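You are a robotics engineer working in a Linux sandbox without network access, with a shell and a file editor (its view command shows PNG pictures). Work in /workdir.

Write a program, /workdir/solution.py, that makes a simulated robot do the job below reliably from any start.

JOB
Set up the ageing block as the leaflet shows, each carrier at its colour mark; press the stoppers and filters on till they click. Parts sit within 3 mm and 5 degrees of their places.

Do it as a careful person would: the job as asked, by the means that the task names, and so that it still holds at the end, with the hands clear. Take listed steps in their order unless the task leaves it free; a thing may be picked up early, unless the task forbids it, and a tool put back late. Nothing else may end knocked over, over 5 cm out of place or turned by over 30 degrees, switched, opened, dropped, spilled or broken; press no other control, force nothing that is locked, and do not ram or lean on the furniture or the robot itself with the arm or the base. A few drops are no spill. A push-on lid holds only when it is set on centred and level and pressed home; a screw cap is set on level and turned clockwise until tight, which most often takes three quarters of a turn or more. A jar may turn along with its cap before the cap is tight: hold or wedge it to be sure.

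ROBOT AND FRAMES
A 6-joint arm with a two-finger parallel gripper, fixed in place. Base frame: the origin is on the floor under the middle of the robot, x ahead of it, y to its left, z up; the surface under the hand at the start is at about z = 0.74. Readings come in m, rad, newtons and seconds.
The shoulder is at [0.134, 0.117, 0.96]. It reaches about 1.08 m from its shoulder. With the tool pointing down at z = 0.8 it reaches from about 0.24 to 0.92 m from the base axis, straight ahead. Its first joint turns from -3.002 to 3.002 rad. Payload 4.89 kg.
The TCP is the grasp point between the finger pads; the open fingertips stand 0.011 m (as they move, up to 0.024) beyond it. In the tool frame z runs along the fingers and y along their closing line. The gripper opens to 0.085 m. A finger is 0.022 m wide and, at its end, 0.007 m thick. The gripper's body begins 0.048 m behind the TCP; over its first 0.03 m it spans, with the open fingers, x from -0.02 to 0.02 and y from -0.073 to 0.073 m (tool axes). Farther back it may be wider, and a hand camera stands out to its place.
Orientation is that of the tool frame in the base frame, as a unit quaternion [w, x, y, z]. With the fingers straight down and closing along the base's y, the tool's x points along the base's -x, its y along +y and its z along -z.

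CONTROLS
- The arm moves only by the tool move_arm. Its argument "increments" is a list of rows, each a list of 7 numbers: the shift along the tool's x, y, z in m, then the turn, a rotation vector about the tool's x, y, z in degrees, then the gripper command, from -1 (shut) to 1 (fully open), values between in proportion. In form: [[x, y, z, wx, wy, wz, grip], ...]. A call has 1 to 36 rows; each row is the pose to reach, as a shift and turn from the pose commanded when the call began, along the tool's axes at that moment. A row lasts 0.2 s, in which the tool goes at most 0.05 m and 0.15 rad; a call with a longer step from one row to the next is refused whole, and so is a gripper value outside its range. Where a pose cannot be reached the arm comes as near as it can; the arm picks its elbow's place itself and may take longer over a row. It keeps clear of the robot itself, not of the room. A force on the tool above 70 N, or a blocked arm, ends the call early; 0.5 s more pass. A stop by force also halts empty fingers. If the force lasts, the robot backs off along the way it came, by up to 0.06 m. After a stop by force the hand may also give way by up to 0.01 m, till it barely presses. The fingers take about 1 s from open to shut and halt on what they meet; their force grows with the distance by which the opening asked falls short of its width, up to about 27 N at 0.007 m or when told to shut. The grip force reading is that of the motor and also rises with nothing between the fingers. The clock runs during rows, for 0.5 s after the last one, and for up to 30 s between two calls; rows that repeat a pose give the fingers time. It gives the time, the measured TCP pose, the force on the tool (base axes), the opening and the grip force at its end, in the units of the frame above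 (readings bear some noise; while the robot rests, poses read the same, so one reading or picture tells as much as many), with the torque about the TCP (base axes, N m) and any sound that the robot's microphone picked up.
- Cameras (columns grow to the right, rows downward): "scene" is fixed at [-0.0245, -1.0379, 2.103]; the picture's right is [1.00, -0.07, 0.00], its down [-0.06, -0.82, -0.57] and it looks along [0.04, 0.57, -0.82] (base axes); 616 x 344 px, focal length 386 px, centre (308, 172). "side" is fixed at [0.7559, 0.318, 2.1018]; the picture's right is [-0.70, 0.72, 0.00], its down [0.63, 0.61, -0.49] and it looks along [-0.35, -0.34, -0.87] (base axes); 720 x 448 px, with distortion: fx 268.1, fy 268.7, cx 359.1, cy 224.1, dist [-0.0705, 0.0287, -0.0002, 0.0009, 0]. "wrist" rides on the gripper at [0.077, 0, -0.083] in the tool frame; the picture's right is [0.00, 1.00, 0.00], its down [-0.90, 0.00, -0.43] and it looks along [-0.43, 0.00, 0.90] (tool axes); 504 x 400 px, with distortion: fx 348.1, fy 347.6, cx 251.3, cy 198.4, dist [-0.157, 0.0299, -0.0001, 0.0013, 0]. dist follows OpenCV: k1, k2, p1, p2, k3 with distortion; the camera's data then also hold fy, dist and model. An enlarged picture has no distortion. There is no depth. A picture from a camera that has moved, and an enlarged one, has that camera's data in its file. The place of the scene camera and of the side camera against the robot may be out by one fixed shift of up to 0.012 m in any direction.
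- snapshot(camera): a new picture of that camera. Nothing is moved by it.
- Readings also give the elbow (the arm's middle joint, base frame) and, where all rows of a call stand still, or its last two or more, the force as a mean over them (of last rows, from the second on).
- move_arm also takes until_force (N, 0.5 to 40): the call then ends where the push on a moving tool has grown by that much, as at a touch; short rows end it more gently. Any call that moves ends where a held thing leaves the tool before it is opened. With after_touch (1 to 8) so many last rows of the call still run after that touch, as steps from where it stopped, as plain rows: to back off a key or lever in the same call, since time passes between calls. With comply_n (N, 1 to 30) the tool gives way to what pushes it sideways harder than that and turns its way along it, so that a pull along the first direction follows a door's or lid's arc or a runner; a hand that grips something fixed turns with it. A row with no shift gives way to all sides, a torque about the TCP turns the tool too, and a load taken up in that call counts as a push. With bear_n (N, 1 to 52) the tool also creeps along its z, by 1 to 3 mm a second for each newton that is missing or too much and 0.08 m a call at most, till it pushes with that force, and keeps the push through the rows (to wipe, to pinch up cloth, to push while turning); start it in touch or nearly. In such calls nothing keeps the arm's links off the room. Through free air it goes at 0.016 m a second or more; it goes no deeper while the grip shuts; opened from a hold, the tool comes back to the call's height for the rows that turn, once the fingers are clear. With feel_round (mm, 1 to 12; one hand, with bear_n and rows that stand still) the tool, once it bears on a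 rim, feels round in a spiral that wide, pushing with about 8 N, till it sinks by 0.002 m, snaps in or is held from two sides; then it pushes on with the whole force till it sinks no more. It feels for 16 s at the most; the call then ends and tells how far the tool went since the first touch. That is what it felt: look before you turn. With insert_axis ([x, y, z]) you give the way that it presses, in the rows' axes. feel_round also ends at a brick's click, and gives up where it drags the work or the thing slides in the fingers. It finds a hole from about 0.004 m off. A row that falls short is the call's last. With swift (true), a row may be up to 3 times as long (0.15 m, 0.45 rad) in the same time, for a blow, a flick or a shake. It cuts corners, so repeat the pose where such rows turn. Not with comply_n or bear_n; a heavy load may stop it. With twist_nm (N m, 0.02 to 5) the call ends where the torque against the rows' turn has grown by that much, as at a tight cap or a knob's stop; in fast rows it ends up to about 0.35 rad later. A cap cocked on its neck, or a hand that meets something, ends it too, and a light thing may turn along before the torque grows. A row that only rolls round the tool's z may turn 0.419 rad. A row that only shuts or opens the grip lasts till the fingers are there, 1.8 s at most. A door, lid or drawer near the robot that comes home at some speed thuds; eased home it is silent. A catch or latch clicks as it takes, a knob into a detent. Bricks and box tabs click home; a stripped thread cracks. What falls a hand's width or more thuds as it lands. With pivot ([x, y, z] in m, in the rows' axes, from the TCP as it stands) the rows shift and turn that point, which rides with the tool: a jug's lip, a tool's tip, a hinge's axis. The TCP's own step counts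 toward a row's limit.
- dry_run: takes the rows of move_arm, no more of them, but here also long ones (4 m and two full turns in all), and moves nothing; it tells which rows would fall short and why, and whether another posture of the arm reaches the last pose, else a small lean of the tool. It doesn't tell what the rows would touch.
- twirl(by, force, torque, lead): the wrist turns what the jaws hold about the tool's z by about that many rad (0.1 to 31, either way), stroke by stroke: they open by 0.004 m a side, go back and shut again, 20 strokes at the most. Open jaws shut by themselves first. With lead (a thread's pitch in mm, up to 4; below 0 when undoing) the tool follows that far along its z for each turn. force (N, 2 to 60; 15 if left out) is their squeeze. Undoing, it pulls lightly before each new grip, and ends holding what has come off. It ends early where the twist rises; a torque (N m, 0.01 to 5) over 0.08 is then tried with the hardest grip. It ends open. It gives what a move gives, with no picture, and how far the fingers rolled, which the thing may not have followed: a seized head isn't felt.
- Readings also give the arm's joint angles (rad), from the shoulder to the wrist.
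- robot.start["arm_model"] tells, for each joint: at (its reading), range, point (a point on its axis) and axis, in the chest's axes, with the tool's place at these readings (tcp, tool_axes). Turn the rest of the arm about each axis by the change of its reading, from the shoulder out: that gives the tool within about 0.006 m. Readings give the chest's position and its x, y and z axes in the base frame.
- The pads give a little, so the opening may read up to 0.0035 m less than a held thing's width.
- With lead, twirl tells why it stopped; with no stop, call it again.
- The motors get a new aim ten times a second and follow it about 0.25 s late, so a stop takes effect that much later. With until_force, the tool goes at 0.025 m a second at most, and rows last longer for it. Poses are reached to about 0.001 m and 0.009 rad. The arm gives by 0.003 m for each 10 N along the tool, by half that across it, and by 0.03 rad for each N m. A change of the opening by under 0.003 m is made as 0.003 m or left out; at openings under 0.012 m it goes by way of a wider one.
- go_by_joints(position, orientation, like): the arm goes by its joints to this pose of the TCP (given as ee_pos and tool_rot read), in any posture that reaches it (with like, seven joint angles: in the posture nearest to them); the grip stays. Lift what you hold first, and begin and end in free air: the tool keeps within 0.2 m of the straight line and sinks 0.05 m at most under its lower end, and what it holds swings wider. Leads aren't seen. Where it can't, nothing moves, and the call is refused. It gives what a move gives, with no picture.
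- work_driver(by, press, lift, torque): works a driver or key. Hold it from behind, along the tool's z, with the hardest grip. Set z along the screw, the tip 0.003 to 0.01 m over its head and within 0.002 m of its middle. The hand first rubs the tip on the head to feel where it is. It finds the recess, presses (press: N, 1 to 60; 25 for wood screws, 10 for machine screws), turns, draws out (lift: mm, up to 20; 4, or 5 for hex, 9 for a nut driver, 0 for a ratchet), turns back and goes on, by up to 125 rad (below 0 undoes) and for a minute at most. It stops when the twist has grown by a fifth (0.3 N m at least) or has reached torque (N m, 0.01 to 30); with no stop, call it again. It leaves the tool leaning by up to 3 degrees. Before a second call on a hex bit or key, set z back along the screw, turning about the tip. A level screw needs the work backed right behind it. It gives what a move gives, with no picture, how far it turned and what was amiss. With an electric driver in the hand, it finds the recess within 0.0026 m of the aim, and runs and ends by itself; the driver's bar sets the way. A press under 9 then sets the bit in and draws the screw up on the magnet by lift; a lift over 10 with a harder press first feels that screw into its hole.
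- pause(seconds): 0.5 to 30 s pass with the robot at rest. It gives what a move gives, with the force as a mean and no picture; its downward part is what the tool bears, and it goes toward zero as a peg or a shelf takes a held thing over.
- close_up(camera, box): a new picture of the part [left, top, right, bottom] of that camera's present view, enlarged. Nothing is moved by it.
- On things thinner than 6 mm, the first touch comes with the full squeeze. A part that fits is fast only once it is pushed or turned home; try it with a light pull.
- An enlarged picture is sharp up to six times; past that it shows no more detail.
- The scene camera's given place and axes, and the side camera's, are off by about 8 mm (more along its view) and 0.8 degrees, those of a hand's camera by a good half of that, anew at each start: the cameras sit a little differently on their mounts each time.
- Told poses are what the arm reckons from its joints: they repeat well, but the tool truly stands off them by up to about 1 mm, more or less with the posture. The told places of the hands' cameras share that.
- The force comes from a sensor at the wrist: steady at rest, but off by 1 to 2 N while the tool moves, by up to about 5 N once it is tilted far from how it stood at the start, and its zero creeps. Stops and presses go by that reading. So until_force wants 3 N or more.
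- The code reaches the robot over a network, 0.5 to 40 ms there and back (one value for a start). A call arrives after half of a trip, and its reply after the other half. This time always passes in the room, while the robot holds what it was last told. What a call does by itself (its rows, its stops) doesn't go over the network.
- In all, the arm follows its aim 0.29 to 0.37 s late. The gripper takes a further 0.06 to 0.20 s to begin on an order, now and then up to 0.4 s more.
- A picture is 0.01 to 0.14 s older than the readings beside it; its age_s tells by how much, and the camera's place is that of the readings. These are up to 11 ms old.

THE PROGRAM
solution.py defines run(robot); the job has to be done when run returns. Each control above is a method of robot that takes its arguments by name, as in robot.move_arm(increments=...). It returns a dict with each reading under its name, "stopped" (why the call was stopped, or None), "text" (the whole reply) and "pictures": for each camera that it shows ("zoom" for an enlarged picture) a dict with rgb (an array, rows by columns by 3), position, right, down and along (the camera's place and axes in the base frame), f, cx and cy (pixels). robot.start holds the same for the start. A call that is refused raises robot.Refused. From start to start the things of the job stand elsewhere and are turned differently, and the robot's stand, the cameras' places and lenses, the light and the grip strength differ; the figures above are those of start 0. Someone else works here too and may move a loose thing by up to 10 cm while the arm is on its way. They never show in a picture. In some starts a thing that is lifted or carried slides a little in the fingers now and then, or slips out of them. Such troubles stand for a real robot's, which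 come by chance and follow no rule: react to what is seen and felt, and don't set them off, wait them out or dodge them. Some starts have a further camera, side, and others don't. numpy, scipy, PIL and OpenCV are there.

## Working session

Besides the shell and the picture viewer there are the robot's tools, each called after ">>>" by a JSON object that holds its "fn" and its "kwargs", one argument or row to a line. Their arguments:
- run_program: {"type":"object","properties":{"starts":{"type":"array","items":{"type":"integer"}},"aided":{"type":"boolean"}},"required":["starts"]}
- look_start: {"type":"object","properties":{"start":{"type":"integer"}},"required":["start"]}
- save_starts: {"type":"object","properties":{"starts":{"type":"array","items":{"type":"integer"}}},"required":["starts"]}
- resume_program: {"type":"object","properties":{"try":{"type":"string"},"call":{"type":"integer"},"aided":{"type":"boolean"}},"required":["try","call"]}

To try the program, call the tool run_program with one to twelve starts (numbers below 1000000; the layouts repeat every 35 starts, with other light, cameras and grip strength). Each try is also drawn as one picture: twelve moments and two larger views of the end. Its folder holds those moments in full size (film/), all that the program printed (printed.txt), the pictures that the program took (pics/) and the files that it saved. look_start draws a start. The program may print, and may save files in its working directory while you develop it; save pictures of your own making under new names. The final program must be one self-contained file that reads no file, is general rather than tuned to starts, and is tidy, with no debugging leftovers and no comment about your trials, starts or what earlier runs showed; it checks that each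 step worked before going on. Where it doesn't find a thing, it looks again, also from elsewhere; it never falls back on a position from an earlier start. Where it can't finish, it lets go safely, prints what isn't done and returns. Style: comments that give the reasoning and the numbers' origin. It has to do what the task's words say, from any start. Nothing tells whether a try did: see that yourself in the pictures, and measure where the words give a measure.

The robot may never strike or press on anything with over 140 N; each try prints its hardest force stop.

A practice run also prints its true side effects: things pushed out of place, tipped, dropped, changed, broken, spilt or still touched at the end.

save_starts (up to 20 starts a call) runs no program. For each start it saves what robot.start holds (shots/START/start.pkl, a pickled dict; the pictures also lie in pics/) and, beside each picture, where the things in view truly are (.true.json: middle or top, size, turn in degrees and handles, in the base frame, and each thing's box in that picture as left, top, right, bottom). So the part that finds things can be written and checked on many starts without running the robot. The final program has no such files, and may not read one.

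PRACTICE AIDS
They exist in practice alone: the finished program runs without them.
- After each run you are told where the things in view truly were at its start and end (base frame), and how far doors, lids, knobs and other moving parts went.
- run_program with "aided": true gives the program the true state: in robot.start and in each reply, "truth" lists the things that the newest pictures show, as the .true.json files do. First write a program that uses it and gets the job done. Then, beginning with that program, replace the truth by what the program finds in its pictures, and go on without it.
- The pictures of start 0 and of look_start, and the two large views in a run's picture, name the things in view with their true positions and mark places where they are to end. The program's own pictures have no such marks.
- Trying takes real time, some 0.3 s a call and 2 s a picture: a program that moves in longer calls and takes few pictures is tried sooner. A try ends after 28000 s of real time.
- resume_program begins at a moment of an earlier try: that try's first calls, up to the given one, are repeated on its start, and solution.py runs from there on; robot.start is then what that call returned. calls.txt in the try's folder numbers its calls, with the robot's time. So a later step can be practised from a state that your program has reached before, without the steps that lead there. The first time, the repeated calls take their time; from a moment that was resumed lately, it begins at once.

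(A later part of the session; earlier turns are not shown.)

```bash
cd /workdir; grep -v "hues" runs/046_start2105/log.txt | tail -n +151 | cut -c1-200; echo; grep -n "filter" runs/046_start2121/log.txt | cut -c1-200 | tail -60; cat runs/046_start2105/printed.txt | tail
```

```text
983 inspect filter 1.171 [ 0.832 -0.359  0.753] 0.08235 0.0002128 
983 plan filter 0.006624 True 0 0.08235 9.469e-06 
989 hover filter [0.954] 0.0004785 True [n068]
994 grip filter 0.0235 0.024 0 32.7 [-1.2 -0.9 -0.2] 
994 taken filter 0.8893 [-0.596 -1.366 -0.011] [-0.402  0.008 -0.274] [0.005 0.   ] [n069]
1001 held filter 0.8896 [0.092 0.496 0.255] [-0.125  0.299  0.031] first 0.8896 other 0.89 [n070]
1001 target 0.9764 [0.485 0.244 0.   ] [ 0.416 -0.278] [n071]
1013 !! snap stopped in row 11: the force on the tool changed by as much as was asked; the commanded pose now lies on the row's line, as far along as the tool got [ 0.669 -0.036  0.932] 0.0235 
1013 push 15 -0.07961 [-1.1 -0.9  0.7] 0.0235 True 
1024 sits filter [0.968 0.958] [ 0.468 -0.365  0.099] 0.2681 [n072]
1026 twist -0.4693 0.8198 [0.299 0.258 0.3  ] 62 21.95 [n073]
1036 inspect filter 1.32 [ 0.576 -0.473  0.753] 179.5 0.0003234 
1036 plan filter 5.795 False 16.72 29.58 30 
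1048 hover filter [0.961] 0.0001417 True [n074]
1052 grip filter 0.0235 0.024 16.72 32.9 [-0.3 -1.   0.2] 
1052 taken filter 0.8965 [-0.26  -1.114 -0.161] [0.004 0.018 0.242] [0.009 0.   ] [n075]
1066 set down filter [-0.546  0.178  0.817] stopped in row 6: the force on the tool changed by as much as was asked; the commanded pose now lies on the row's line, as far along as the tool got 
1081 inspect filter 1.27 [0.653 0.182 0.761] 179.7 0.001517 
1087 inspect filter 1.291 [0.653 0.182 0.761] 179.7 0.000539 
1087 plan filter 6.221 False 16.72 29.73 30 
1100 hover filter [0.975] 0.0008235 True [n076]
1105 grip filter 0.0235 0.024 16.72 33.1 [-1.5 -1.3  0.2] 
1105 taken filter 0.8972 [-0.645 -0.176 -0.385] [ 0.009  0.019 -0.183] [0.011 0.   ] [n077]
1114 set down filter [-0.446  0.278  0.917] stopped in row 5: the force on the tool changed by as much as was asked; the commanded pose now lies on the row's line, as far along as the tool got 
1128 inspect filter 1.29 [0.654 0.183 0.761] 179.8 0.0008875 
1135 inspect filter 1.293 [0.653 0.183 0.761] 179.6 0.0003305 
1135 plan filter 6.361 False 16.72 29.6 30 
1148 hover filter [0.97] 0.0006252 True [n078]
1152 grip filter 0.0235 0.024 16.72 33.3 [-0.1 -1.6 -0.3] 
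1152 taken filter 0.8843 [-0.724 -0.208 -0.424] [ 0.044  0.02  -0.429] [0.012 0.   ] [n079]
1161 set down filter [-0.046  0.078  0.818] stopped in row 6: the force on the tool changed by as much as was asked; the commanded pose now lies on the row's line, as far along as the tool got 
1176 inspect filter 1.291 [0.654 0.183 0.761] 179.8 0.0009698 
1182 inspect filter 1.287 [0.654 0.182 0.761] 179.6 0.0004474 
1182 plan filter 6.38 False 16.72 29.71 30 
1195 hover filter [0.974] 0.0001764 True [n080]
1200 grip filter 0.0235 0.024 16.72 32.9 [-0.6 -1.   0.6] 
1200 taken filter 0.895 [-0.345  0.145 -0.209] [-0.004  0.02  -0.177] [0.011 0.   ] [n081]
1209 set down filter [0.054 0.578 0.718] stopped in row 6: the force on the tool changed by as much as was asked; the commanded pose now lies on the row's line, as far along as the tool got 
1223 inspect filter 1.3 [0.654 0.183 0.761] 179.7 0.0007821 
1229 inspect filter 1.273 [0.654 0.183 0.761] 179.4 0.0003308 
1229 plan filter 6.362 False 16.72 29.44 30 
1242 hover filter [0.978] 0.0002362 True [n082]
1247 grip filter 0.0235 0.024 16.72 33.2 [-1.3 -1.   0.7] 
1247 taken filter 0.8865 [-0.372 -0.084 -0.22 ] [-0.004  0.023  0.123] [0.01 0.  ] [n083]
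1256 set down filter [-0.746 -0.123  1.617] stopped in row 5: the force on the tool changed by as much as was asked; the commanded pose now lies on the row's line, as far along as the tool got 
1270 inspect filter 1.292 [0.653 0.182 0.761] 179.7 0.0007816 
1276 inspect filter 1.302 [0.652 0.182 0.761] 179.6 0.0004261 
1276 plan filter 6.26 False 16.72 29.59 30 
1289 hover filter [0.972] 0.0008 True [n084]
1294 grip filter 0.0235 0.024 16.72 33.3 [-1.7 -0.9  0.4] 
1294 taken filter 0.8939 [-0.937 -0.356 -0.551] [ 0.02   0.023 -0.184] [0.01 0.  ] [n085]
1302 set down filter [0.054 0.078 0.817] stopped in row 6: the force on the tool changed by as much as was asked; the commanded pose now lies on the row's line, as far along as the tool got 
1317 inspect filter 1.289 [0.655 0.182 0.761] 179.7 0.0005545 
1323 inspect filter 1.286 [0.655 0.182 0.761] 179.6 0.0002048 
1323 plan filter 6.394 False 16.72 29.63 30 
1336 hover filter [0.977] 0.0003397 True [n086]
1340 grip filter 0.0235 0.024 16.72 32.8 [-0.1 -1.1  0.9] 
1340 taken filter 0.8841 [-0.429 -0.731 -0.26 ] [0.22  0.011 0.751] [0.011 0.   ] [n087]
1349 set down filter [0.254 0.277 1.118] stopped in row 5: the force on the tool changed by as much as was asked; the commanded pose now lies on the row's line, as far along as the tool got 
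1363 inspect filter 1.292 [0.654 0.182 0.761] 179.7 0.0008399 
1369 inspect filter 1.296 [0.654 0.182 0.761] 179.7 0.0002545 
1369 plan filter 6.296 False 16.72 29.66 30 
1382 hover filter [0.971] 0.0004081 True [n088]
1387 grip filter 0.0235 0.024 16.72 32.6 [-1.1 -0.9 -0.1] 
1387 taken filter 0.8997 [-0.509 -0.333 -0.302] [0.063 0.014 0.141] [0.011 0.   ] [n089]
1396 set down filter [ 0.755 -0.222  0.419] stopped in row 6: the force on the tool changed by as much as was asked; the commanded pose now lies on the row's line, as far along as the tool got 
1410 inspect filter 1.281 [0.655 0.182 0.761] 179.7 0.0005231 
1416 inspect filter 1.291 [0.655 0.182 0.761] 179.6 0.0004479 
1416 plan filter 6.237 False 16.72 29.62 30 
1430 hover filter [0.979] 0.0004968 True [n090]
1434 grip filter 0.0235 0.024 16.72 32.9 [-0.7 -1.1  0.1] 
1434 taken filter 0.894 [-0.568 -0.444 -0.331] [-0.012  0.026  0.437] [0.011 0.   ] [n091]
1443 set down filter [0.155 0.078 0.517] stopped in row 5: the force on the tool changed by as much as was asked; the commanded pose now lies on the row's line, as far along as the tool got 
1457 inspect filter 1.293 [0.655 0.183 0.761] 179.8 0.0004894 
1464 inspect filter 1.291 [0.654 0.182 0.761] 179.6 0.0004993 
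1464 plan filter 6.272 False 16.72 29.64 30 
1476 hover filter [0.974] 0.0007368 True [n092]
1481 grip filter 0.0235 0.024 16.72 32.6 [-0.8 -1.4 -0.3] 
1481 taken filter 0.9038 [-0.841 -0.002 -0.497] [ 0.068  0.029 -0.553] [0.01 0.  ] [n093]
1490 set down filter [1.053 0.077 1.518] stopped in row 5: the force on the tool changed by as much as was asked; the commanded pose now lies on the row's line, as far along as the tool got 
1504 inspect filter 1.292 [0.656 0.183 0.761] 179.7 0.001137 
1511 inspect filter 1.29 [0.655 0.183 0.761] 179.6 0.0006614 
1511 plan filter 6.2 False 16.72 29.63 30 
1524 hover filter [0.978] 0.00071 True [n094]
1529 grip filter 0.0235 0.024 16.72 33 [-0.4 -1.1  0.5] 
1529 taken filter 0.8958 [-0.717 -0.146 -0.418] [-0.008  0.023 -0.302] [0.009 0.   ] [n095]
1537 set down filter [ 0.554 -0.023  1.418] stopped in row 5: the force on the tool changed by as much as was asked; the commanded pose now lies on the row's line, as far along as the tool got 
1552 inspect filter 1.292 [0.655 0.183 0.761] 179.7 0.0009041 
1558 inspect filter 1.289 [0.655 0.182 0.761] 179.6 0.0006341 
1558 plan filter 6.188 False 16.72 29.6 30 
1571 hover filter [0.976] 0.0005641 True [n096]
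1576 grip filter 0.024 0.024 16.72 32.5 [-0.3 -1.2  0.3] 
1576 taken filter 0.8915 [-0.716 -0.803 -0.408] [0.005 0.02  0.334] [0.006 0.   ] [n097]
1584 set down filter [-0.046 -0.423  0.916] stopped in row 5: the force on the tool changed by as much as was asked; the commanded pose now lies on the row's line, as far along as the tool got 
1599 inspect filter 1.285 [0.655 0.182 0.761] 179.7 0.0006948 
1613 inspect filter 1.292 [0.655 0.182 0.761] 179.7 0.0001532 
1613 plan filter 6.426 False 16.72 29.76 30 
1624 hover filter [0.968] 0.000269 True [n098]
1628 grip filter 0.0235 0.024 16.72 33.4 [-0.5 -0.7  0.4] 
1628 taken filter 0.9027 [-0.431 -0.043 -0.261] [0.023 0.016 0.32 ] [0.012 0.   ] [n099]
1638 set down filter [-0.046  0.078  1.017] stopped in row 5: the force on the tool changed by as much as was asked; the commanded pose now lies on the row's line, as far along as the tool got 
1652 inspect filter 1.277 [0.655 0.182 0.761] 179.7 0.001097 
1658 inspect filter 1.28 [0.654 0.182 0.762] 179.6 0.0006344 
1658 plan filter 6.067 False 16.72 29.64 30 
1671 hover filter [0.977] 0.0006357 True [n100]
1676 grip filter 0.0235 0.024 16.72 32.5 [-0.8 -1.5  0.3] 
1676 taken filter 0.9004 [-0.727 -0.651 -0.425] [0.152 0.01  0.404] [0.006 0.   ] [n101]
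1685 set down filter [-0.647 -0.323  1.717] stopped in row 5: the force on the tool changed by as much as was asked; the commanded pose now lies on the row's line, as far along as the tool got 
1699 inspect filter 1.291 [0.654 0.182 0.761] 179.7 0.0009387 
1705 inspect filter 1.288 [0.654 0.182 0.761] 179.6 0.0004687 
1705 plan filter 6.291 False 16.72 29.65 30 
1719 hover filter [0.976] 0.0004265 True [n102]
1723 grip filter 0.0235 0.024 16.72 32.7 [-0.3 -1.2  1.4] 
1723 taken filter 0.8865 [-0.501 -0.904 -0.299] [0.06  0.013 0.344] [0.008 0.   ] [n103]
1732 set down filter [0.054 0.377 0.917] stopped in row 5: the force on the tool changed by as much as was asked; the commanded pose now lies on the row's line, as far along as the tool got 
1747 inspect filter 1.296 [0.654 0.182 0.761] 179.7 0.0007682 
1753 inspect filter 1.294 [0.654 0.182 0.761] 179.6 0.0002948 
1753 plan filter 6.408 False 16.72 29.59 30 
1766 hover filter [0.972] 0.0004183 True [n104]
1770 grip filter 0.0235 0.024 16.72 33 [-0.5 -1.8  0.6] 
1770 taken filter 0.9041 [-0.374 -0.295 -0.224] [-0.004  0.016 -0.018] [0.011 0.   ] [n105]
1779 set down filter [-0.146 -0.023  1.218] stopped in row 5: the force on the tool changed by as much as was asked; the commanded pose now lies on the row's line, as far along as the tool got 
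1793 inspect filter 1.298 [0.653 0.182 0.761] 179.8 0.0007243 
1799 inspect filter 1.302 [0.654 0.182 0.761] 179.6 0.00029 
1799 plan filter 6.375 False 16.72 29.62 30 
1812 hover filter [0.975] 0.0003782 True [n106]
1816 grip filter 0.0235 0.024 16.72 32.5 [-0.2 -1.5  0.8] 
1816 taken filter 0.8971 [-0.314 -0.15  -0.188] [-0.013  0.017 -0.067] [0.01 0.  ] [n107]
1826 set down filter [-0.246  0.178  0.917] stopped in row 6: the force on the tool changed by as much as was asked; the commanded pose now lies on the row's line, as far along as the tool got 
1840 inspect filter 1.293 [0.654 0.182 0.761] 179.8 0.000131 
1846 inspect filter 1.294 [0.654 0.182 0.761] 179.6 0.000179 
1846 plan filter 6.318 False 16.72 29.6 30 
1859 hover filter [0.976] 0.000521 True [n108]
1863 grip filter 0.0235 0.024 16.72 33.1 [-0.6 -1.1  0.6] 
1863 taken filter 0.8826 [-0.44  -0.157 -0.259] [0.072 0.014 0.351] [0.009 0.   ] [n109]
1872 set down filter [ 0.454 -0.122  1.319] stopped in row 4: the force on the tool changed by as much as was asked; the commanded pose now lies on the row's line, as far along as the tool got 
1886 inspect filter 1.286 [0.654 0.182 0.761] 179.8 0.001103 
1892 inspect filter 1.288 [0.654 0.182 0.761] 179.6 0.0003226 
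1892 plan filter 6.318 False 16.72 29.64 30 
1905 hover filter [0.977] 0.0001936 True [n110]
1910 grip filter 0.0235 0.024 16.72 32.8 [-1.  -2.   0.7] 
1910 taken filter 0.8988 [-0.463  0.135 -0.278] [0.003 0.013 0.049] [0.01 0.  ] [n111]
1919 set down filter [0.454 0.477 0.818] stopped in row 5: the force on the tool changed by as much as was asked; the commanded pose now lies on the row's line, as far along as the tool got 
1933 inspect filter 1.294 [0.655 0.183 0.761] 179.7 0.001011 
1939 inspect filter 1.296 [0.655 0.183 0.761] 179.6 0.0004824 
1939 plan filter 6.353 False 16.72 29.59 30 
1952 hover filter [0.976] 0.000215 True [n112]
1956 grip filter 0.0235 0.024 16.72 32.6 [-0.6 -1.7  0.2] 
1956 taken filter 0.8879 [-0.499 -0.351 -0.295] [-0.019  0.022  0.486] [0.013 0.   ] [n113]
1965 set down filter [-0.345  0.078  0.418] stopped in row 6: the force on the tool changed by as much as was asked; the commanded pose now lies on the row's line, as far along as the tool got 
1980 inspect filter 1.294 [0.654 0.183 0.761] 179.8 0.0007692 
1986 inspect filter 1.292 [0.653 0.182 0.761] 179.6 0.0003852 
1986 plan filter 6.322 False 16.72 29.63 30 
1998 hover filter [0.976] 0.0006958 True [n114]
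2003 grip filter 0.0235 0.024 16.72 33.2 [-0.2 -1.7  0.3] 
2003 taken filter 0.8748 [-0.76  -0.156 -0.447] [ 0.035  0.028 -0.411] [0.012 0.   ] [n115]
2011 set down filter [-0.147  0.077  1.718] stopped in row 5: the force on the tool changed by as much as was asked; the commanded pose now lies on the row's line, as far along as the tool got 
2026 inspect filter 1.269 [0.654 0.182 0.761] 179.8 0.0007544 
2032 inspect filter 1.298 [0.654 0.182 0.761] 179.6 0.0003141 
2032 plan filter 6.187 False 16.72 29.65 30 
2044 hover filter [0.974] 0.0006485 True [n116]
2049 grip filter 0.0235 0.024 16.72 32.8 [-0.7 -1.5  0.7] 
2049 taken filter 0.9063 [-0.365 -0.446 -0.219] [0.076 0.008 0.176] [0.007 0.   ] [n117]
2058 set down filter [ 0.154 -0.223  0.818] stopped in row 6: the force on the tool changed by as much as was asked; the commanded pose now lies on the row's line, as far along as the tool got 
2072 inspect filter 1.29 [0.654 0.182 0.761] 179.8 0.0009527 
2078 inspect filter 1.253 [0.654 0.182 0.761] 179.7 0.0003552 
2078 plan filter 6.626 False 16.72 29.71 30 
2090 hover filter [0.976] 0.0005275 True [n118]
2095 grip filter 0.0235 0.024 16.72 32.7 [-0.2 -1.6  0.8] 
2095 taken filter 0.8929 [-0.671 -1.249 -0.393] [-0.036  0.021  0.017] [0.014 0.   ] [n119]
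2104 set down filter [ 0.456 -0.023 -0.283] stopped in row 7: the force on the tool changed by as much as was asked; the commanded pose now lies on the row's line, as far along as the tool got 
2119 inspect filter 1.288 [0.655 0.183 0.761] 179.8 0.001053 
2125 inspect filter 1.292 [0.655 0.182 0.762] 179.6 0.0008553 
2125 plan filter 6.053 False 16.72 29.57 30 
2138 hover filter [0.98] 0.000748 True [n120]
2142 grip filter 0.0235 0.024 16.72 33.6 [-0.5 -0.7  0.8] 
2142 taken filter 0.8946 [-0.665 -0.73  -0.381] [-0.188  0.036  0.604] [0.007 0.   ] [n121]
2151 set down filter [0.753 0.377 1.718] stopped in row 6: the force on the tool changed by as much as was asked; the commanded pose now lies on the row's line, as far along as the tool got 
2165 inspect filter 1.281 [0.655 0.183 0.761] 179.7 0.001275 
2171 end 1563 333 

266:1776 grip filter 0.0236 0.024 16.72 35.8 [-0.4 -0.9  1.7] 
267:1776 taken filter 0.863 [-0.118  1.49  -0.072] [ 1.174 -0.014 -0.536] [0.011 0.   ] [n103]
268:1785 set down filter [ 0.108 -0.035  1.167] stopped in row 6: the force on the tool changed by as much as was asked; the commanded pose now lies on the row's line, as far along as the tool got 
269:1800 inspect filter 1.327 [ 0.716 -0.29   0.761] 179.6 0.0004206 
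270:1806 inspect filter 1.313 [ 0.716 -0.29   0.761] 179.6 0.0003621 
271:1806 plan filter 6.1 False 16.72 29.74 30 
272:1818 hover filter [0.977] 0.000285 True [n104]
273:1823 grip filter 0.024 0.024 16.72 35.6 [-0.8 -0.9  1.4] 
274:1823 taken filter 0.8824 [-0.224  1.243 -0.143] [-0.003  0.012  0.01 ] [0.009 0.   ] [n105]
275:1832 set down filter [ 0.008 -0.735  1.367] stopped in row 6: the force on the tool changed by as much as was asked; the commanded pose now lies on the row's line, as far along as the tool got 
276:1847 inspect filter 1.305 [ 0.716 -0.291  0.761] 179.6 0.0006282 
277:1853 inspect filter 1.312 [ 0.716 -0.291  0.761] 179.7 0.0005413 
278:1853 plan filter 6.049 False 16.72 29.81 30 
279:1865 hover filter [0.98] 0.000417 True [n106]
280:1870 grip filter 0.0236 0.024 16.72 35.6 [-0.5 -0.9  2. ] 
281:1870 taken filter 0.8996 [-0.188  0.957 -0.121] [-0.164  0.03   1.37 ] [0.008 0.   ] [n107]
282:1879 set down filter [ 0.107 -0.035  1.267] stopped in row 5: the force on the tool changed by as much as was asked; the commanded pose now lies on the row's line, as far along as the tool got 
283:1894 inspect filter 1.328 [ 0.715 -0.29   0.761] 179.6 0.0005198 
284:1901 inspect filter 1.332 [ 0.715 -0.29   0.761] 179.6 0.0003098 
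285:1901 plan filter 5.955 False 16.72 29.57 30 
286:1913 hover filter [0.978] 0.0001172 True [n108]
287:1918 grip filter 0.0236 0.024 16.72 35.9 [-1.  -0.9  1.6] 
288:1918 taken filter 0.8809 [-0.207  1.369 -0.126] [-0.02   0.026  0.18 ] [0.009 0.   ] [n109]
289:1927 set down filter [ 0.209 -0.336  0.768] stopped in row 6: the force on the tool changed by as much as was asked; the commanded pose now lies on the row's line, as far along as the tool got 
290:1941 inspect filter 1.281 [ 0.715 -0.29   0.761] 179.6 0.0008868 
291:1948 inspect filter 1.334 [ 0.716 -0.29   0.761] 179.6 0.0004489 
292:1948 plan filter 6.143 False 16.72 29.63 30 
293:1960 hover filter [0.977] 0.00018 True [n110]
294:1964 grip filter 0.0236 0.024 16.72 35.8 [-1.  -0.6  2.2] 
295:1964 taken filter 0.8899 [0.025 0.647 0.006] [-0.158  0.011 -0.452] [0.011 0.   ] [n111]
296:1974 set down filter [-0.09  -0.136  1.167] stopped in row 6: the force on the tool changed by as much as was asked; the commanded pose now lies on the row's line, as far along as the tool got 
297:1988 inspect filter 1.322 [ 0.716 -0.29   0.761] 179.8 0.0003522 
298:1994 inspect filter 1.294 [ 0.716 -0.29   0.761] 179.6 0.000323 
299:1994 plan filter 6.176 False 16.72 29.55 30 
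300:2006 hover filter [0.978] 0.0003829 True [n112]
301:2011 grip filter 0.0236 0.024 16.72 35.5 [-1.8 -0.9  2.3] 
302:2011 taken filter 0.9077 [-0.16   1.08  -0.102] [-0.066  0.025  0.473] [0.009 0.   ] [n113]
303:2021 set down filter [-0.193  0.066  0.967] stopped in row 6: the force on the tool changed by as much as was asked; the commanded pose now lies on the row's line, as far along as the tool got 
304:2036 inspect filter 1.328 [ 0.716 -0.29   0.761] 179.6 0.0004316 
305:2042 inspect filter 1.332 [ 0.716 -0.29   0.761] 179.7 0.0003074 
306:2042 plan filter 6.014 False 16.72 29.76 30 
307:2054 hover filter [0.979] 0.0003764 True [n114]
308:2059 grip filter 0.0236 0.024 16.72 35.5 [-0.5 -1.2  2.2] 
309:2059 taken filter 0.8804 [-0.383  1.584 -0.235] [ 0.127 -0.007  0.005] [0.009 0.   ] [n115]
310:2068 set down filter [ 0.108 -0.135  0.967] stopped in row 5: the force on the tool changed by as much as was asked; the commanded pose now lies on the row's line, as far along as the tool got 
311:2082 inspect filter 1.318 [ 0.716 -0.291  0.761] 179.6 0.0002822 
312:2089 inspect filter 1.323 [ 0.716 -0.291  0.761] 179.7 0.0003296 
313:2089 plan filter 6.215 False 16.72 29.79 30 
314:2101 hover filter [0.977] 0.000222 True [n116]
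315:2106 grip filter 0.0236 0.024 16.72 36 [-0.7 -1.2  2.2] 
316:2106 taken filter 0.9039 [-0.299  1.131 -0.191] [-0.235  0.    -0.137] [0.011 0.   ] [n117]
317:2115 set down filter [-0.092  0.065  0.467] stopped in row 7: the force on the tool changed by as much as was asked; the commanded pose now lies on the row's line, as far along as the tool got 
318:2129 inspect filter 1.328 [ 0.716 -0.29   0.761] 179.6 0.0004124 
319:2136 inspect filter 1.327 [ 0.716 -0.29   0.761] 179.7 0.000411 
320:2136 plan filter 6.155 False 16.72 29.74 30 
321:2148 hover filter [0.979] 0.0004094 True [n118]
322:2153 grip filter 0.0236 0.024 16.72 36.1 [-1.1 -0.7  1.4] 
323:2153 taken filter 0.8761 [-0.479  1.484 -0.288] [-0.036  0.018 -0.321] [0.01 0.  ] [n119]
324:2162 set down filter [-0.095  0.166  1.366] stopped in row 6: the force on the tool changed by as much as was asked; the commanded pose now lies on the row's line, as far along as the tool got 
325:2177 inspect filter 1.324 [ 0.716 -0.29   0.761] 179.6 0.0006306 
Not done: filter in bore 3
```

```bash
cd /workdir; cat src/j_find.py; cat src/d_shapes.py
```

```text
# ---------------------------------------------------------------- making out a part

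# How much colour counts beside the edges in a match.
COLOUR_WEIGHT = 0.6


def sight_masks(world, part, pose, pictures):
    """For each picture, which points of a part's outline no other thing hides.

    A part that is still sought is itself among the clutter, which then doesn't count."""
    return {picture: world.in_sight(part.kind.outline(pose, picture.camera.at)[0], picture.camera.at, (part,),
                                    clutter=part.pose is not None) for picture in pictures}


def fit_part(world, part, pose, pictures, reaches=(0.003, 0.002, 0.001, 0.0006),
             leeway=(0.004, 0.004, 0.003, 0.1, 0.1, 0.1)):
    """The part's pose that fits the pictures best, and each picture's share of edges found."""
    clear = sight_masks(world, part, pose, pictures)

    def outline(x, picture):
        points, tangents, seen = part.kind.outline(pose.nudged(x), picture.camera.at)
        return points, tangents, seen & clear[picture]

    x, _, shares = fit_outline(outline, leeway, pictures, reaches)
    return pose.nudged(x), shares


def tint(kind, colour):
    """From 0 to 1: how much a log colour, less that of the bench, looks like this kind of part."""
    def ramp(value, low, high):
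        return np.clip((value - low) / (high - low), 0, 1)

    red, green, blue = np.moveaxis(colour, -1, 0)
    if kind is TUBE:
        # The glass is faintly teal.
        return (ramp(green - 0.6 * red - 0.4 * blue, 0.01, 0.06)
                * ramp(green - blue, -0.06, -0.01) * ramp(blue - red, -0.15, -0.05))
    if kind is FILTER:
        # Yellow.
        return ramp(np.minimum(red, green + 0.1) - blue, 0.1, 0.5)
    if kind is STOPPER:
        # Cream: light, and only a little yellow.
        return ramp(red + 2 * np.clip(red - blue, -0.1, 0.12), 0.1, 0.5) * ramp(red - blue, 0.5, 0.3)
    # A carrier has any strong colour, the steel thermometer none.
    return ramp(np.ptp(colour, axis=-1), 0.15, 0.5) * (kind is CARRIER)


@functools.lru_cache(8)
def tints(world, kind, picture):
    return tint(kind, np.log(picture.smooth() + 8) - world.bench_colour) * picture.open


def standing_out(world, kind, pose, picture, shifts=np.zeros((1, 3))):
    """For each shift of the pose, how much more of the kind's colour shows inside it than beside it."""
    inner, outer = (tints(world, kind, picture)[picture.index(picture.project(points + shifts[:, None]))].mean(1)
                    for points in kind.surround(pose, picture.camera.at))
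    return inner - outer


def hue(world, pictures, points, skip=()):
    """The direction in which the colour at these points departs from grey."""
    colours = np.vstack([picture.colours(points[world.in_sight(points, picture.camera.at, skip, clutter=False)])
                         for picture in pictures])
    colours = np.log(colours + 8) - world.bench_colour
    colours -= colours.mean(1, keepdims=True)
    return unit((colours * norm(colours)[:, None]).sum(0))


def match(world, part, pose, pictures):
    """From 0 to about 1.2: how well the pictures' edges and colours follow the part at this pose."""
    total, count, whole = 0.0, 0, 1
    for picture, clear in sight_masks(world, part, pose, pictures).items():
        points, tangents, seen = part.kind.outline(pose, picture.camera.at)
        whole = max(whole, seen.sum())
        seen = seen & clear & picture.shows(points)
        spread = round(max(0.0004 * picture.scale(pose.at), 0.7), 1)
        total, count = total + agreement(picture, points[seen], tangents[seen], spread).sum(), count + seen.sum()
    colour = np.mean([standing_out(world, part.kind, pose, picture) for picture in pictures])
    # A few points in sight prove nothing.
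    return total / max(count, 0.6 * whole) + COLOUR_WEIGHT * colour


def stances(kind, place, floor, lying):
    """Poses in which a part may stand (or lie) with its axis over the place, each with shifts to try."""
    square = grid(span(-0.018, 0.018, 0.002), span(-0.018, 0.018, 0.002), (0.0,))
    for tilt, height in kind.rests + kind.leans:
        at = place + (floor + height) * UP
        if tilt % 180 == 0 and not lying:
            for yaw in np.radians(np.arange(0, 180, 15)) if kind is CARRIER else (0.0,):
                yield Pose(at, tilted(tilt, yaw)), square
        elif tilt % 180 and lying:
            # A thermometer is spotted by its dial, a tube or a carrier anywhere along its length.
            mark, along = (kind.handles[0], 0.012) if kind is THERMOMETER else (0, max(0.8 * kind.half, 0.012))
            shifts = grid(span(-along, along, 0.003) - mark, span(-0.01, 0.01, 0.0025))
            for yaw in np.radians(np.arange(0, 360, 6 if kind.half > 0.02 else 15)):
                yield Pose(at, tilted(tilt, yaw)), shifts @ np.array([level(yaw), level(yaw + np.pi / 2)])


def rough_match(world, kind, pose, shifts, pictures):
    """The best of these shifts of the pose, by widened edges: (score, pose)."""
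    total = np.zeros(len(shifts))
    for picture in pictures:
        points, tangents, seen = kind.outline(pose, picture.camera.at)
        points, tangents = points[seen][::2], tangents[seen][::2]
        _, normals = trace(picture, points, tangents)
        field = picture.edges(round(max(0.0012 * picture.scale(pose.at), 1.2)))
        along = ((normals[:, 0] - 1j * normals[:, 1]) ** 2).astype(np.complex64)
        total += (field[picture.index(picture.project(points + shifts[:, None]))] @ along).real / len(points)
        total += COLOUR_WEIGHT * standing_out(world, kind, pose, picture, shifts)
    return total.max() / len(pictures), pose.shifted(shifts[total.argmax()])


def search_place(world, part, place, pictures):
    """The pose that suits a part best at this place: (match, pose)."""
    kind, found = part.kind, [(0.0, None)]
    for lying, floor in itertools.product((False, True), world.floors(place)):
        middle = place + (floor + (0.014 if lying else kind.half)) * UP
        ends = middle + np.outer((-1, 0, 1), 0 * UP if lying else kind.half * UP)
        merits = [(picture.shows(ends) & world.in_sight(ends + 0.01 * UP, picture.camera.at, (part,), False)).sum()
                  - norm(picture.camera.at - middle) for picture in pictures]
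        views = [pictures[k] for k in np.argsort(merits)[::-1][:4] if merits[k] > 0]
        if not views:
            continue
        rough = [rough_match(world, kind, *stance, views[:3]) for stance in stances(kind, place, floor, lying)]
        tried = []
        for _, pose in sorted(rough, key=lambda pair: -pair[0]):
            if len(tried) < 3 and all(angle(pose.axis, other) > 25 for other in tried):
                tried.append(pose.axis)
                pose, _ = fit_part(world, part, pose, views, (0.003, 0.002, 0.001))
                if not world.taken(part, pose):
                    found.append((match(world, part, pose, views), pose))
    return best_of(found)


def polish(world, part, pose, pictures):
    """Fits from several starts close by, since one rim is easily taken for the next: (match, pose)."""
    best = -1.0, pose
    steps = [Pose(0.004 * way @ pose.axes, np.eye(3)) for way in (0 * UP, pose.axis, -pose.axis, UP, -UP)]
    if part.kind is TUBE:
        # Only its band tells a tube's ends apart.
        steps.insert(1, Pose(np.zeros(3), turn([np.pi, 0, 0])))
    for step in steps:
        fitted, _ = fit_part(world, part, best[1] * step, pictures)
        best = best_of([best, (match(world, part, fitted, pictures), fitted)])
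    return best


def place_of(kind, pose):
    """The place on the bench by which a part is sought: its middle, or a thermometer's dial."""
    return pose(kind.handles[0] * UP * (kind is THERMOMETER)) * (1, 1, 0)


def extent(kind, pose):
    """Points round a part, to frame it in a picture."""
    return pose(np.vstack([kind.rims[0][::3], kind.half * UP, -kind.half * UP]))


def apart(kind, one, other):
    """How far a part's ends are from each other at two poses."""
    ends = np.outer((-1, 1), kind.half * UP)
    return norm(one(ends) - other(ends)).max()


def close_views(arm, part, pose, avoid=()):
    """Two enlarged pictures of a part at pose, from free directions that lie well apart.

    The directions in avoid (a list, which grows) have been tried already."""
    points = extent(part.kind, pose)[::4]
    views = arm.viewpoints(pose.at, (0.22, 0.27, 0.33, 0.40))
    if not views:
        raise Trouble(f"the camera can't get a view of the {part}")
    costs = []
    for tool, sight in views:
        line = pose.at + span(0.1, 0.9, 0.05)[:, None] * (tool(LENS) - pose.at)
        hidden = (1 - arm.world.in_sight(points, tool(LENS), (part,)).mean()
                  + 4 * (arm.world.clutter_gaps(line) < 0.01).mean())
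        # Seen along its axis a part shows little of its tilt.
        end_on = max(abs(sight @ pose.axis) - 0.85, 0)
        stale = sum(max(1 - angle(sight, other) / 25, 0) for other in avoid)
        slant = abs(angle(sight, -UP) - 35) / 50
        costs.append(4 * hidden + 8 * end_on + stale + slant + 4 * norm(tool(LENS) - pose.at))
    pictures, sights = [], []
    for _ in range(2):
        alike = [sum(max(1 - angle(sight, other) / 45, 0) for other in sights) for _, sight in views]
        efforts = [arm.effort(tool) for tool, _ in views]
        tool, sight = views[np.argmin(np.array(costs) + 4 * np.array(alike) + 0.3 * np.array(efforts))]
        arm.travel(tool)
        pictures.append(arm.world.strike_out(arm.close_up(extent(part.kind, pose), 0.015)))
        sights.append(sight)
    return pictures, sights


def inspect(arm, part):
    """Looks closely at where a part is thought to be. Its pose is then measured, or None."""
    world, kind, tried = arm.world, part.kind, []
    for _ in range(4):
        pose = part.pose
        pictures, sights = close_views(arm, part, pose, tried)
        tried += sights
        other = search_place(world, part, place_of(kind, pose), pictures)[1]
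        part.score, part.pose = best_of([polish(world, part, start, pictures) for start in (pose, other) if start])
        note("inspect", part, part.score, part.pose.at, angle(part.pose.axis, UP), apart(kind, pose, part.pose))
        if part.certainty < 0.7 or world.taken(part, part.pose):
            break
        # A doubtful match, or a part that was partly out of the picture, gets another look.
        if part.certainty > 1 and apart(kind, pose, part.pose) < 0.015:
            if kind is CARRIER:
                part.hue = hue(world, pictures, part.pose(kind.inner), (part,))
                # Its two faces look alike; its front is the one that faces as its board does.
                if part.pose.axes[:, 1] @ world.fixtures.get(CARRIER_BOARD, part.pose).axes[:, 1] < 0:
                    part.pose *= Pose(np.zeros(3), turn(np.pi * UP))
            return True
    part.pose = None
    return False


# ---------------------------------------------------------------- finding the parts

# With this certainty a find is taken to be beyond doubt.
CLEARLY = 1.15


def round_places(kind, chart, pictures, most):
    """Places where the pictures' edges form the rims on top of a standing stopper or filter."""
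    rims = joined([circle((0, 0, 0), radius, 32) for _, radius in kind.circles[-2:]])
    found = [hit for floor in (BENCH, BENCH + BOARD)
             for hit in chart.scan(chart.edges(pictures, floor + 2 * kind.half), *rims, (0.0,), most)]
    return [at for _, at, _ in sorted(found, key=lambda hit: -hit[0])[:most]]


def raised_places(world, chart, most):
    """Small things that stand up to 0.035 m high in the stereo points and are not known yet."""
    cloud = world.cloud[world.gaps(world.cloud, within=0.01) > 0.005]
    cells = np.round(chart.cells(cloud)).astype(int)
    inside = ((cells >= 0) & (cells < chart.shape)).all(1)
    low = cloud[:, 2] < world.floor(cloud) + 0.035
    maps = np.zeros((2, *chart.shape), np.float32)
    maps[(low[inside].astype(int), *cells[inside].T)] = 1
    size = 0.012 / chart.cell
    spots = cv2.GaussianBlur(maps[1], (0, 0), 0.6 * size) - cv2.GaussianBlur(maps[1] + 2 * maps[0], (0, 0), 2 * size)
    return chart.points(0, chart.peaks(spots, most))


def tinted_places(world, kind, chart, pictures, most):
    """Spots of the kind's colour."""
    colour, shown = chart.colours(pictures, BENCH + (0.045 if kind is CARRIER else 0.02))
    likeness = tint(kind, colour - world.bench_colour) * shown
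    size = min(kind.radius, 0.014) / chart.cell
    spots = cv2.GaussianBlur(likeness, (0, 0), 0.6 * size) - cv2.GaussianBlur(likeness, (0, 0), 2 * size)
    return chart.points(0, chart.peaks(spots - 0.03, most))


def likely_places(world, kind, pictures, most):
    """Sets of places worth a search for this kind of part, the likeliest first."""
    chart = bench_chart(world)
    if kind is CARRIER and CARRIER_BOARD in world.fixtures:
        yield [world.fixtures[CARRIER_BOARD]((x, 0, 0)) * (1, 1, 0) for x in CARRIER_BOARD.holes[:3, 0]]
    if kind in (STOPPER, FILTER):
        yield round_places(kind, chart, pictures, most // 2)
    if kind is not THERMOMETER:
        yield tinted_places(world, kind, chart, pictures, most)
    yield raised_places(world, chart, most)


def seek(arm, kind, pictures, thorough):
    """Searches the survey's pictures for the lost parts of a kind, and checks each find from close by.

    A lead or a print may narrowly pass for a part, so such a find gives way to a better one."""
    world, most, doubtful, tried = arm.world, 10 + 8 * thorough, [], []
    parts = [part for part in world.parts if part.kind is kind and not part.placed and part is not arm.held]

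    def all_above(least):
        return all(part.certainty > least for part in parts)

    def check(pose):
        find, weakest = Part(kind, pose), min(parts, key=lambda part: part.certainty)
        if world.taken(find, pose) or any(apart(kind, pose, other) < 0.02 for other in tried):
            return
        tried.append(pose)
        world.parts.append(find)
        map_clutter(world, keep=False)
        with contextlib.suppress(*MISHAPS):
            if inspect(arm, find) and find.certainty > weakest.certainty:
                weakest.pose, weakest.hue, weakest.score = find.pose, find.hue, find.score
        world.parts.remove(find)
        map_clutter(world)

    for place in itertools.chain.from_iterable(likely_places(world, kind, pictures, most)):
        if all_above(CLEARLY):
            return
        score, pose = search_place(world, Part(kind), place, pictures)
        # From afar a standing carrier scores lower than the other parts.
        if pose and score > kind.sure * (0.55 if kind is CARRIER and pose.axis[2] > 0.9 else 1.1):
            note("candidate", kind.name, score, pose.at)
            check(pose)
        elif score > 0.5 * kind.sure:
            doubtful.append((score, pose))
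    for score, pose in sorted(doubtful, key=lambda pair: -pair[0])[:most]:
        if not all_above(CLEARLY if thorough else 0):
            note("doubtful", kind.name, score, pose.at)
            check(pose)


def look_round(arm, thorough=0):
    """Surveys the bench anew and finds what is lost; each step of thorough looks from elsewhere and at more."""
    world = arm.world
    # Shut fingers would hide the middle of each picture.
    arm.set_fingers(OPEN)
    rows = survey(arm, bearing(world.fixtures[BLOCK].at), (0, 16, -16)[thorough % 3])
    pictures = rows[0] + rows[1]
    block, _ = scan_fixture(BLOCK, bench_chart(world), pictures, np.radians(np.arange(0, 360, 3)))
    block, shares = fit_fixture(BLOCK, block, pictures)
    # The close views of the calibration are better, unless the block has been moved since.
    if shares.max() > 0.5 and norm(block(BLOCK.points) - world.fixtures[BLOCK](BLOCK.points)).max() > 0.003:
        world.move_block(block)
    world.bench_colour = bench_colour(world, pictures)
    find_boards(world, pictures)
    world.cloud = stereo_cloud(rows)
    for picture in pictures:
        world.strike_out(picture)
    for part in world.loose():
        views = [picture for picture in pictures if picture.shows(extent(part.kind, part.pose)).mean() > 0.8]
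        if views and match(world, part, part.pose, views) < 0.45 * part.kind.sure:
            note("gone", part, match(world, part, part.pose, views))
            part.pose = None
    map_clutter(world)
    # The plainest kinds come first; each find makes the search for the rest easier.
    for kind in (CARRIER, FILTER, STOPPER, TUBE, THERMOMETER):
        seek(arm, kind, pictures, thorough)
    return pictures

# ---------------------------------------------------------------- the things' shapes
# All sizes were measured on enlarged pictures of the parts.

class Fixture:
    """The block or a board: boxes to keep clear of, and the outline of its level top."""

    def __init__(self, name, top, boxes, holes):
        self.name, self.top, self.holes = name, top, np.array(holes)
        self.boxes = [np.array(box) for box in boxes]
        (x0, y0, _), (x1, y1, _) = self.boxes[0]
        self.points, self.tangents = joined(
            [rectangle(x0, x1, y0, y1, 0, 0.005)]
            + [circle((x, 0, 0), radius, max(int(2200 * radius), 12)) for x, radius in holes])
        # Every edge that it has, as lines of points.
        self.lines = [circle((x, 0, 0), radius, 24)[0][np.arange(25) % 24] for x, radius in holes]
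        for box in self.boxes:
            corners = grid(*box.T)
            self.lines += [corners[[a, b]] for a, b in itertools.combinations(range(8), 2) if a ^ b in (1, 2, 4)]

    def outline(self, pose):
        return pose(self.points), self.tangents @ pose.axes.T, np.ones(len(self.points), bool)


# A fixture's origin is the middle of its top, x along its holes, with the small hole at +x.
BLOCK = Fixture("ageing block", 0.797,
                [((-0.115, -0.03, -0.057), (0.115, 0.03, 0)), ((-0.13, -0.055, -0.057), (0.13, 0.055, -0.045))],
                [(-0.082, 0.0168), (-0.022, 0.0168), (0.038, 0.0168), (0.090, 0.0031)])
TUBE_BOARD = Fixture("tube board", 0.778,
                     [((-0.1, -0.025, -0.03), (0.1, 0.025, 0)), ((-0.105, -0.13, -0.038), (0.105, 0.04, -0.03))],
                     [(-0.07, 0.017), (0.0, 0.017), (0.07, 0.017)])
CARRIER_BOARD = Fixture("carrier board", 0.778,
                        [((-0.125, -0.02, -0.03), (0.125, 0.02, 0)), ((-0.13, -0.13, -0.038), (0.13, 0.04, -0.03))],
                        [(-0.10, 0.0125), (-0.03, 0.0125), (0.04, 0.0125), (0.105, 0.0031)])
BOARD = 0.008


class Kind:
    """A part that is round about its z axis; z points up when it sits in the block.

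    solids: stacked cylinders (from z, to z, radius). rims: circles that show (z, radius).
    rests: how it can rest on a level top (tilt in degrees, height of its middle).
    leans: the same where one end is on something else.
    handles: the heights on its axis at which the fingers may take it, the best first.
    seat: how high its middle sits over the block's top. sink: how far it slides in to get there.
    sure: the least score of match() in close views that shows it to be there.
    cone: the two circles of a pointed end. plates: flat pieces that it carries.
    coloured: the stretches that have its colour (like solids), if not all of it has.
    soft: a hard grip would squash it. glass: it can be seen through. clicks: it snaps home."""

    def __init__(self, name, solids, rims, rests=(), handles=(), seat=0.0, sink=0.0, sure=0.0,
                 leans=(), cone=None, plates=None, coloured=None, soft=False, glass=False, clicks=False):
        self.name, self.solids, self.handles = name, np.array(solids), handles
        self.rests, self.leans = list(rests), list(leans)
        self.seat, self.sink, self.sure, self.soft, self.glass, self.clicks = seat, sink, sure, soft, glass, clicks
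        self.half = self.solids[:, 1].max()
        self.radius = self.solids[:, 2].max()
        self.plates, self.circles = plates, rims
        self.rims = joined([circle(UP, 0, 0)] + [circle((0, 0, z), r, int(np.clip(2400 * r, 12, 36))) for z, r in rims])
        # The side lines, as height, radius and slope; where they lie depends on the line of sight.
        self.sides = np.array([(z, r, 0) for low, high, r in solids if high - low > 0.005
                               for z in span(low + 0.0015, high - 0.0015, max(0.002, (high - low) / 24))])
        if cone is not None:
            (z, r), (dz, dr) = cone[0], np.subtract(cone[1], cone[0])
            self.sides = np.vstack([self.sides, [(z + k * dz, r + k * dr, dr / dz) for k in span(0.1, 0.9, 0.16)]])
        coloured = solids if coloured is None else coloured
        self.inner = np.vstack([circle((0, 0, z), 0.7 * r, 6)[0] for low, high, r in coloured
                                for z in span(low + 0.0015, high - 0.0015, 0.012)])
        beside = [circle((0, 0, z), r + 0.005, 12)[0] for low, high, r in coloured for z in span(low, high, 0.012)]
        beyond = [circle((0, 0, z), r, 6)[0] for low, high, r in coloured for z in (low - 0.005, high + 0.005)]
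        self.outer = np.vstack(beside + beyond)

    def outline(self, pose, camera):
        """Points and tangents of the edges, and which of them the part leaves in sight."""
        eye = pose.inverse()(camera)
        toward, far = np.arctan2(eye[1], eye[0]), np.hypot(eye[0], eye[1])
        # The rims are turned toward the camera, so that the part's own spin doesn't count.
        spin = np.column_stack([level(toward), level(toward + np.pi / 2), UP])
        curves = [(self.rims[0] @ spin.T, self.rims[1] @ spin.T)]
        z, r, slope = self.sides.T
        for sign in (-1, 1):
            out = level(toward + sign * np.arccos(np.clip((r + slope * (eye[2] - z)) / max(far, 1e-6), -1, 1)))
            curves.append((r[:, None] * out + z[:, None] * UP, unit(UP + slope[:, None] * out)))
        if self.plates is not None:
            curves.append(self.plates.edges(eye))
        points, tangents = joined(curves)
        seen = ~self.hides(points, eye)
        if self.plates is not None:
            seen &= ~self.plates.hides(points, eye)
        if self.glass:
            # A tube's two ends show through the glass; the far side of its band only from above.
            seen |= (np.abs(points[:, 2]) > self.half - 0.001) | (unit(eye - self.half * UP)[2] > 0.6)
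        # An edge that runs along the line of sight shows no direction.
        seen &= np.abs((unit(eye - points) * tangents).sum(1)) < 0.985
        return pose(points), tangents @ pose.axes.T, seen

    def surround(self, pose, camera):
        """Points inside the part's coloured stretches, and points that show just beside them."""
        eye = pose.inverse()(camera)
        beside = ~self.hides(self.outer + 0.2 * unit(self.outer - eye), eye, -0.0025)
        return pose(self.inner), pose(self.outer[beside])

    def hides(self, points, eye, inset=0.0003):
        """Whether the lines from points to eye (both in the part's frame) pass through the part."""
        way = eye - points
        rise = np.where(np.abs(way[:, 2]) < 1e-9, 1e-9, way[:, 2])
        closest = -(points[:, :2] * way[:, :2]).sum(1) / np.maximum((way[:, :2] ** 2).sum(1), 1e-12)
        hidden = np.zeros(len(points), bool)
        for low, high, radius in self.solids:
            a, b = (low + inset - points[:, 2]) / rise, (high - inset - points[:, 2]) / rise
            first, last = np.maximum(np.minimum(a, b), 0), np.minimum(np.maximum(a, b), 1)
            at = np.clip(closest, first, last)
            hidden |= (first < last) & (norm(points[:, :2] + at[:, None] * way[:, :2]) < radius - inset)
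        return hidden

    def spheres(self):
        """Centres and radii of spheres that about fill the part."""
        return np.array([(0, 0, z, r) for low, high, r in self.solids
                         for z in span(min(low + r, (low + high) / 2), max(high - r, (low + high) / 2), 0.012)])


class Specimens:
    """The two dumb-bell strips on a carrier, down to their necks; they are 0.002 m thick."""

    SIDE, HEIGHTS, HALF_WIDTHS = 0.007, (-0.039, -0.0205, -0.0105, 0.0035), (0.003, 0.003, 0.007, 0.007)

    def __init__(self, step):
        half = list(zip(self.HALF_WIDTHS, self.HEIGHTS))
        line = [(-x, z) for x, z in half] + half[::-1]
        self.points, self.tangents = joined([polyline([(x, y, z) for x, z in line], step)
                                             for y in (-self.SIDE, self.SIDE)])

    def edges(self, eye):
        """Points and tangents of their outlines: where a narrow face shows, that is its far edge."""
        way, across = eye - self.points, np.array([0, 1.0, 0])
        shows = np.sign((np.cross(self.tangents, across) * way).sum(1))
        return self.points - 0.001 * np.outer(np.sign(way[:, 1]) * shows, across), self.tangents

    def hides(self, points, eye):
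        way, hidden = eye - points, np.zeros(len(points), bool)
        for y in (-self.SIDE, self.SIDE):
            share = (y - points[:, 1]) / np.where(np.abs(way[:, 1]) < 1e-9, 1e-9, way[:, 1])
            x, _, z = (points + share[:, None] * way).T
            hidden |= ((share > 0) & (np.abs(y - points[:, 1]) > 0.002)
                       & (np.abs(x) < np.interp(z, self.HEIGHTS, self.HALF_WIDTHS, right=0)))
        return hidden


THERMOMETER = Kind("thermometer",
                   solids=[(-0.0435, -0.0405, 0.001), (-0.0405, 0.0315, 0.0023), (0.0315, 0.0435, 0.0145)],
                   rims=[(-0.0435, 0.0007), (0.0315, 0.0143), (0.0433, 0.0143)],
                   cone=[(-0.0435, 0.0007), (-0.0405, 0.0023)],
                   rests=[(81, 0.009)], leans=[(75, 0.005), (87, 0.0125)], handles=[0.0375],
                   seat=-0.001, sink=0.045, sure=0.39)
TUBE = Kind("tube", solids=[(-0.055, 0.055, 0.016)],
            rims=[(-0.0545, 0.0156), (0.046, 0.0161), (0.051, 0.0161), (0.0552, 0.016)],
            rests=[(0, 0.055), (90, 0.016)], leans=[(40, 0.052), (52, 0.046), (64, 0.038), (77, 0.028)],
            handles=[0.040, 0.022, 0.0, -0.022, -0.040], seat=0.010, sink=0.045, sure=0.68, glass=True)
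CARRIER = Kind("carrier", solids=[(-0.075, -0.072, 0.012), (-0.072, 0.075, 0.004)],
               rims=[(-0.072, 0.012), (0.047, 0.004), (0.061, 0.004), (0.0753, 0.003)],
               rests=[(0, 0.075), (93, 0.009)], handles=[0.060, 0.045, 0.028], seat=0.034, sink=0.107, sure=0.7,
               plates=Specimens(0.0025), coloured=[(-0.035, 0.003, 0.009), (0.047, 0.061, 0.004)])
# The stretches of a carrier that show above its stopper, and through the tube below it.
WAIST = Kind("specimens", solids=[(-0.030, 0.014, 0.004)], rims=[], plates=Specimens(0.0012))
STEM = Kind("stem", solids=[(0.046, 0.075, 0.004)], rims=CARRIER.circles[1:])
STOPPER = Kind("stopper", solids=[(-0.014, 0.0, 0.0128), (0.0, 0.014, 0.018)],
               rims=[(-0.014, 0.0065), (-0.014, 0.0109), (-0.011, 0.0127), (0.0, 0.018), (0.014, 0.018),
                     (0.014, 0.0046)],
               rests=[(0, 0.014), (70, 0.016), (90, 0.018), (180, 0.014)], handles=[0.007],
               seat=0.066, sink=0.057, sure=0.72, soft=True, clicks=True)
FILTER = Kind("filter", solids=[(-0.012, 0.002, 0.008), (0.002, 0.012, 0.012)],
              rims=[(-0.012, 0.0045), (-0.012, 0.0079), (0.0022, 0.0119), (0.0118, 0.0118), (0.0126, 0.0096)],
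              rests=[(0, 0.012), (74, 0.011), (90, 0.012), (180, 0.012)], handles=[0.007],
              seat=0.109, sink=0.013, sure=0.9, clicks=True)


def tilted(tilt, yaw):
    """Axes whose z leans by tilt (degrees) toward yaw (rad)."""
    return turn(yaw * UP) @ turn([0, np.radians(tilt), 0])


class Part:
    """A loose part; its pose is None while it is held or lost."""

    def __init__(self, kind, pose=None):
        self.kind, self.pose = kind, pose
        self.hue, self.score, self.placed = None, 0.0, False

    def __str__(self):
        return self.kind.name

    @property
    def certainty(self):
        """Its match at the last close look, as a share of the least that shows it to be there."""
        return 0.0 if self.pose is None else self.score / self.kind.sure

    def gaps(self, points):
        """About how far the points are from the part."""
        spheres = self.kind.spheres()
        return (norm(points[:, None] - self.pose(spheres[:, :3])) - spheres[:, 3]).min(1)


class Socket:
    """A hole in the block, the hue of its mark and the parts that sit there, by kind."""

    def __init__(self, name, x):
        self.name, self.x = name, x
        self.hue, self.parts = None, {}

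    def seat(self, block, kind):
        return Pose(block([self.x, 0, kind.seat]), block.axes)
```

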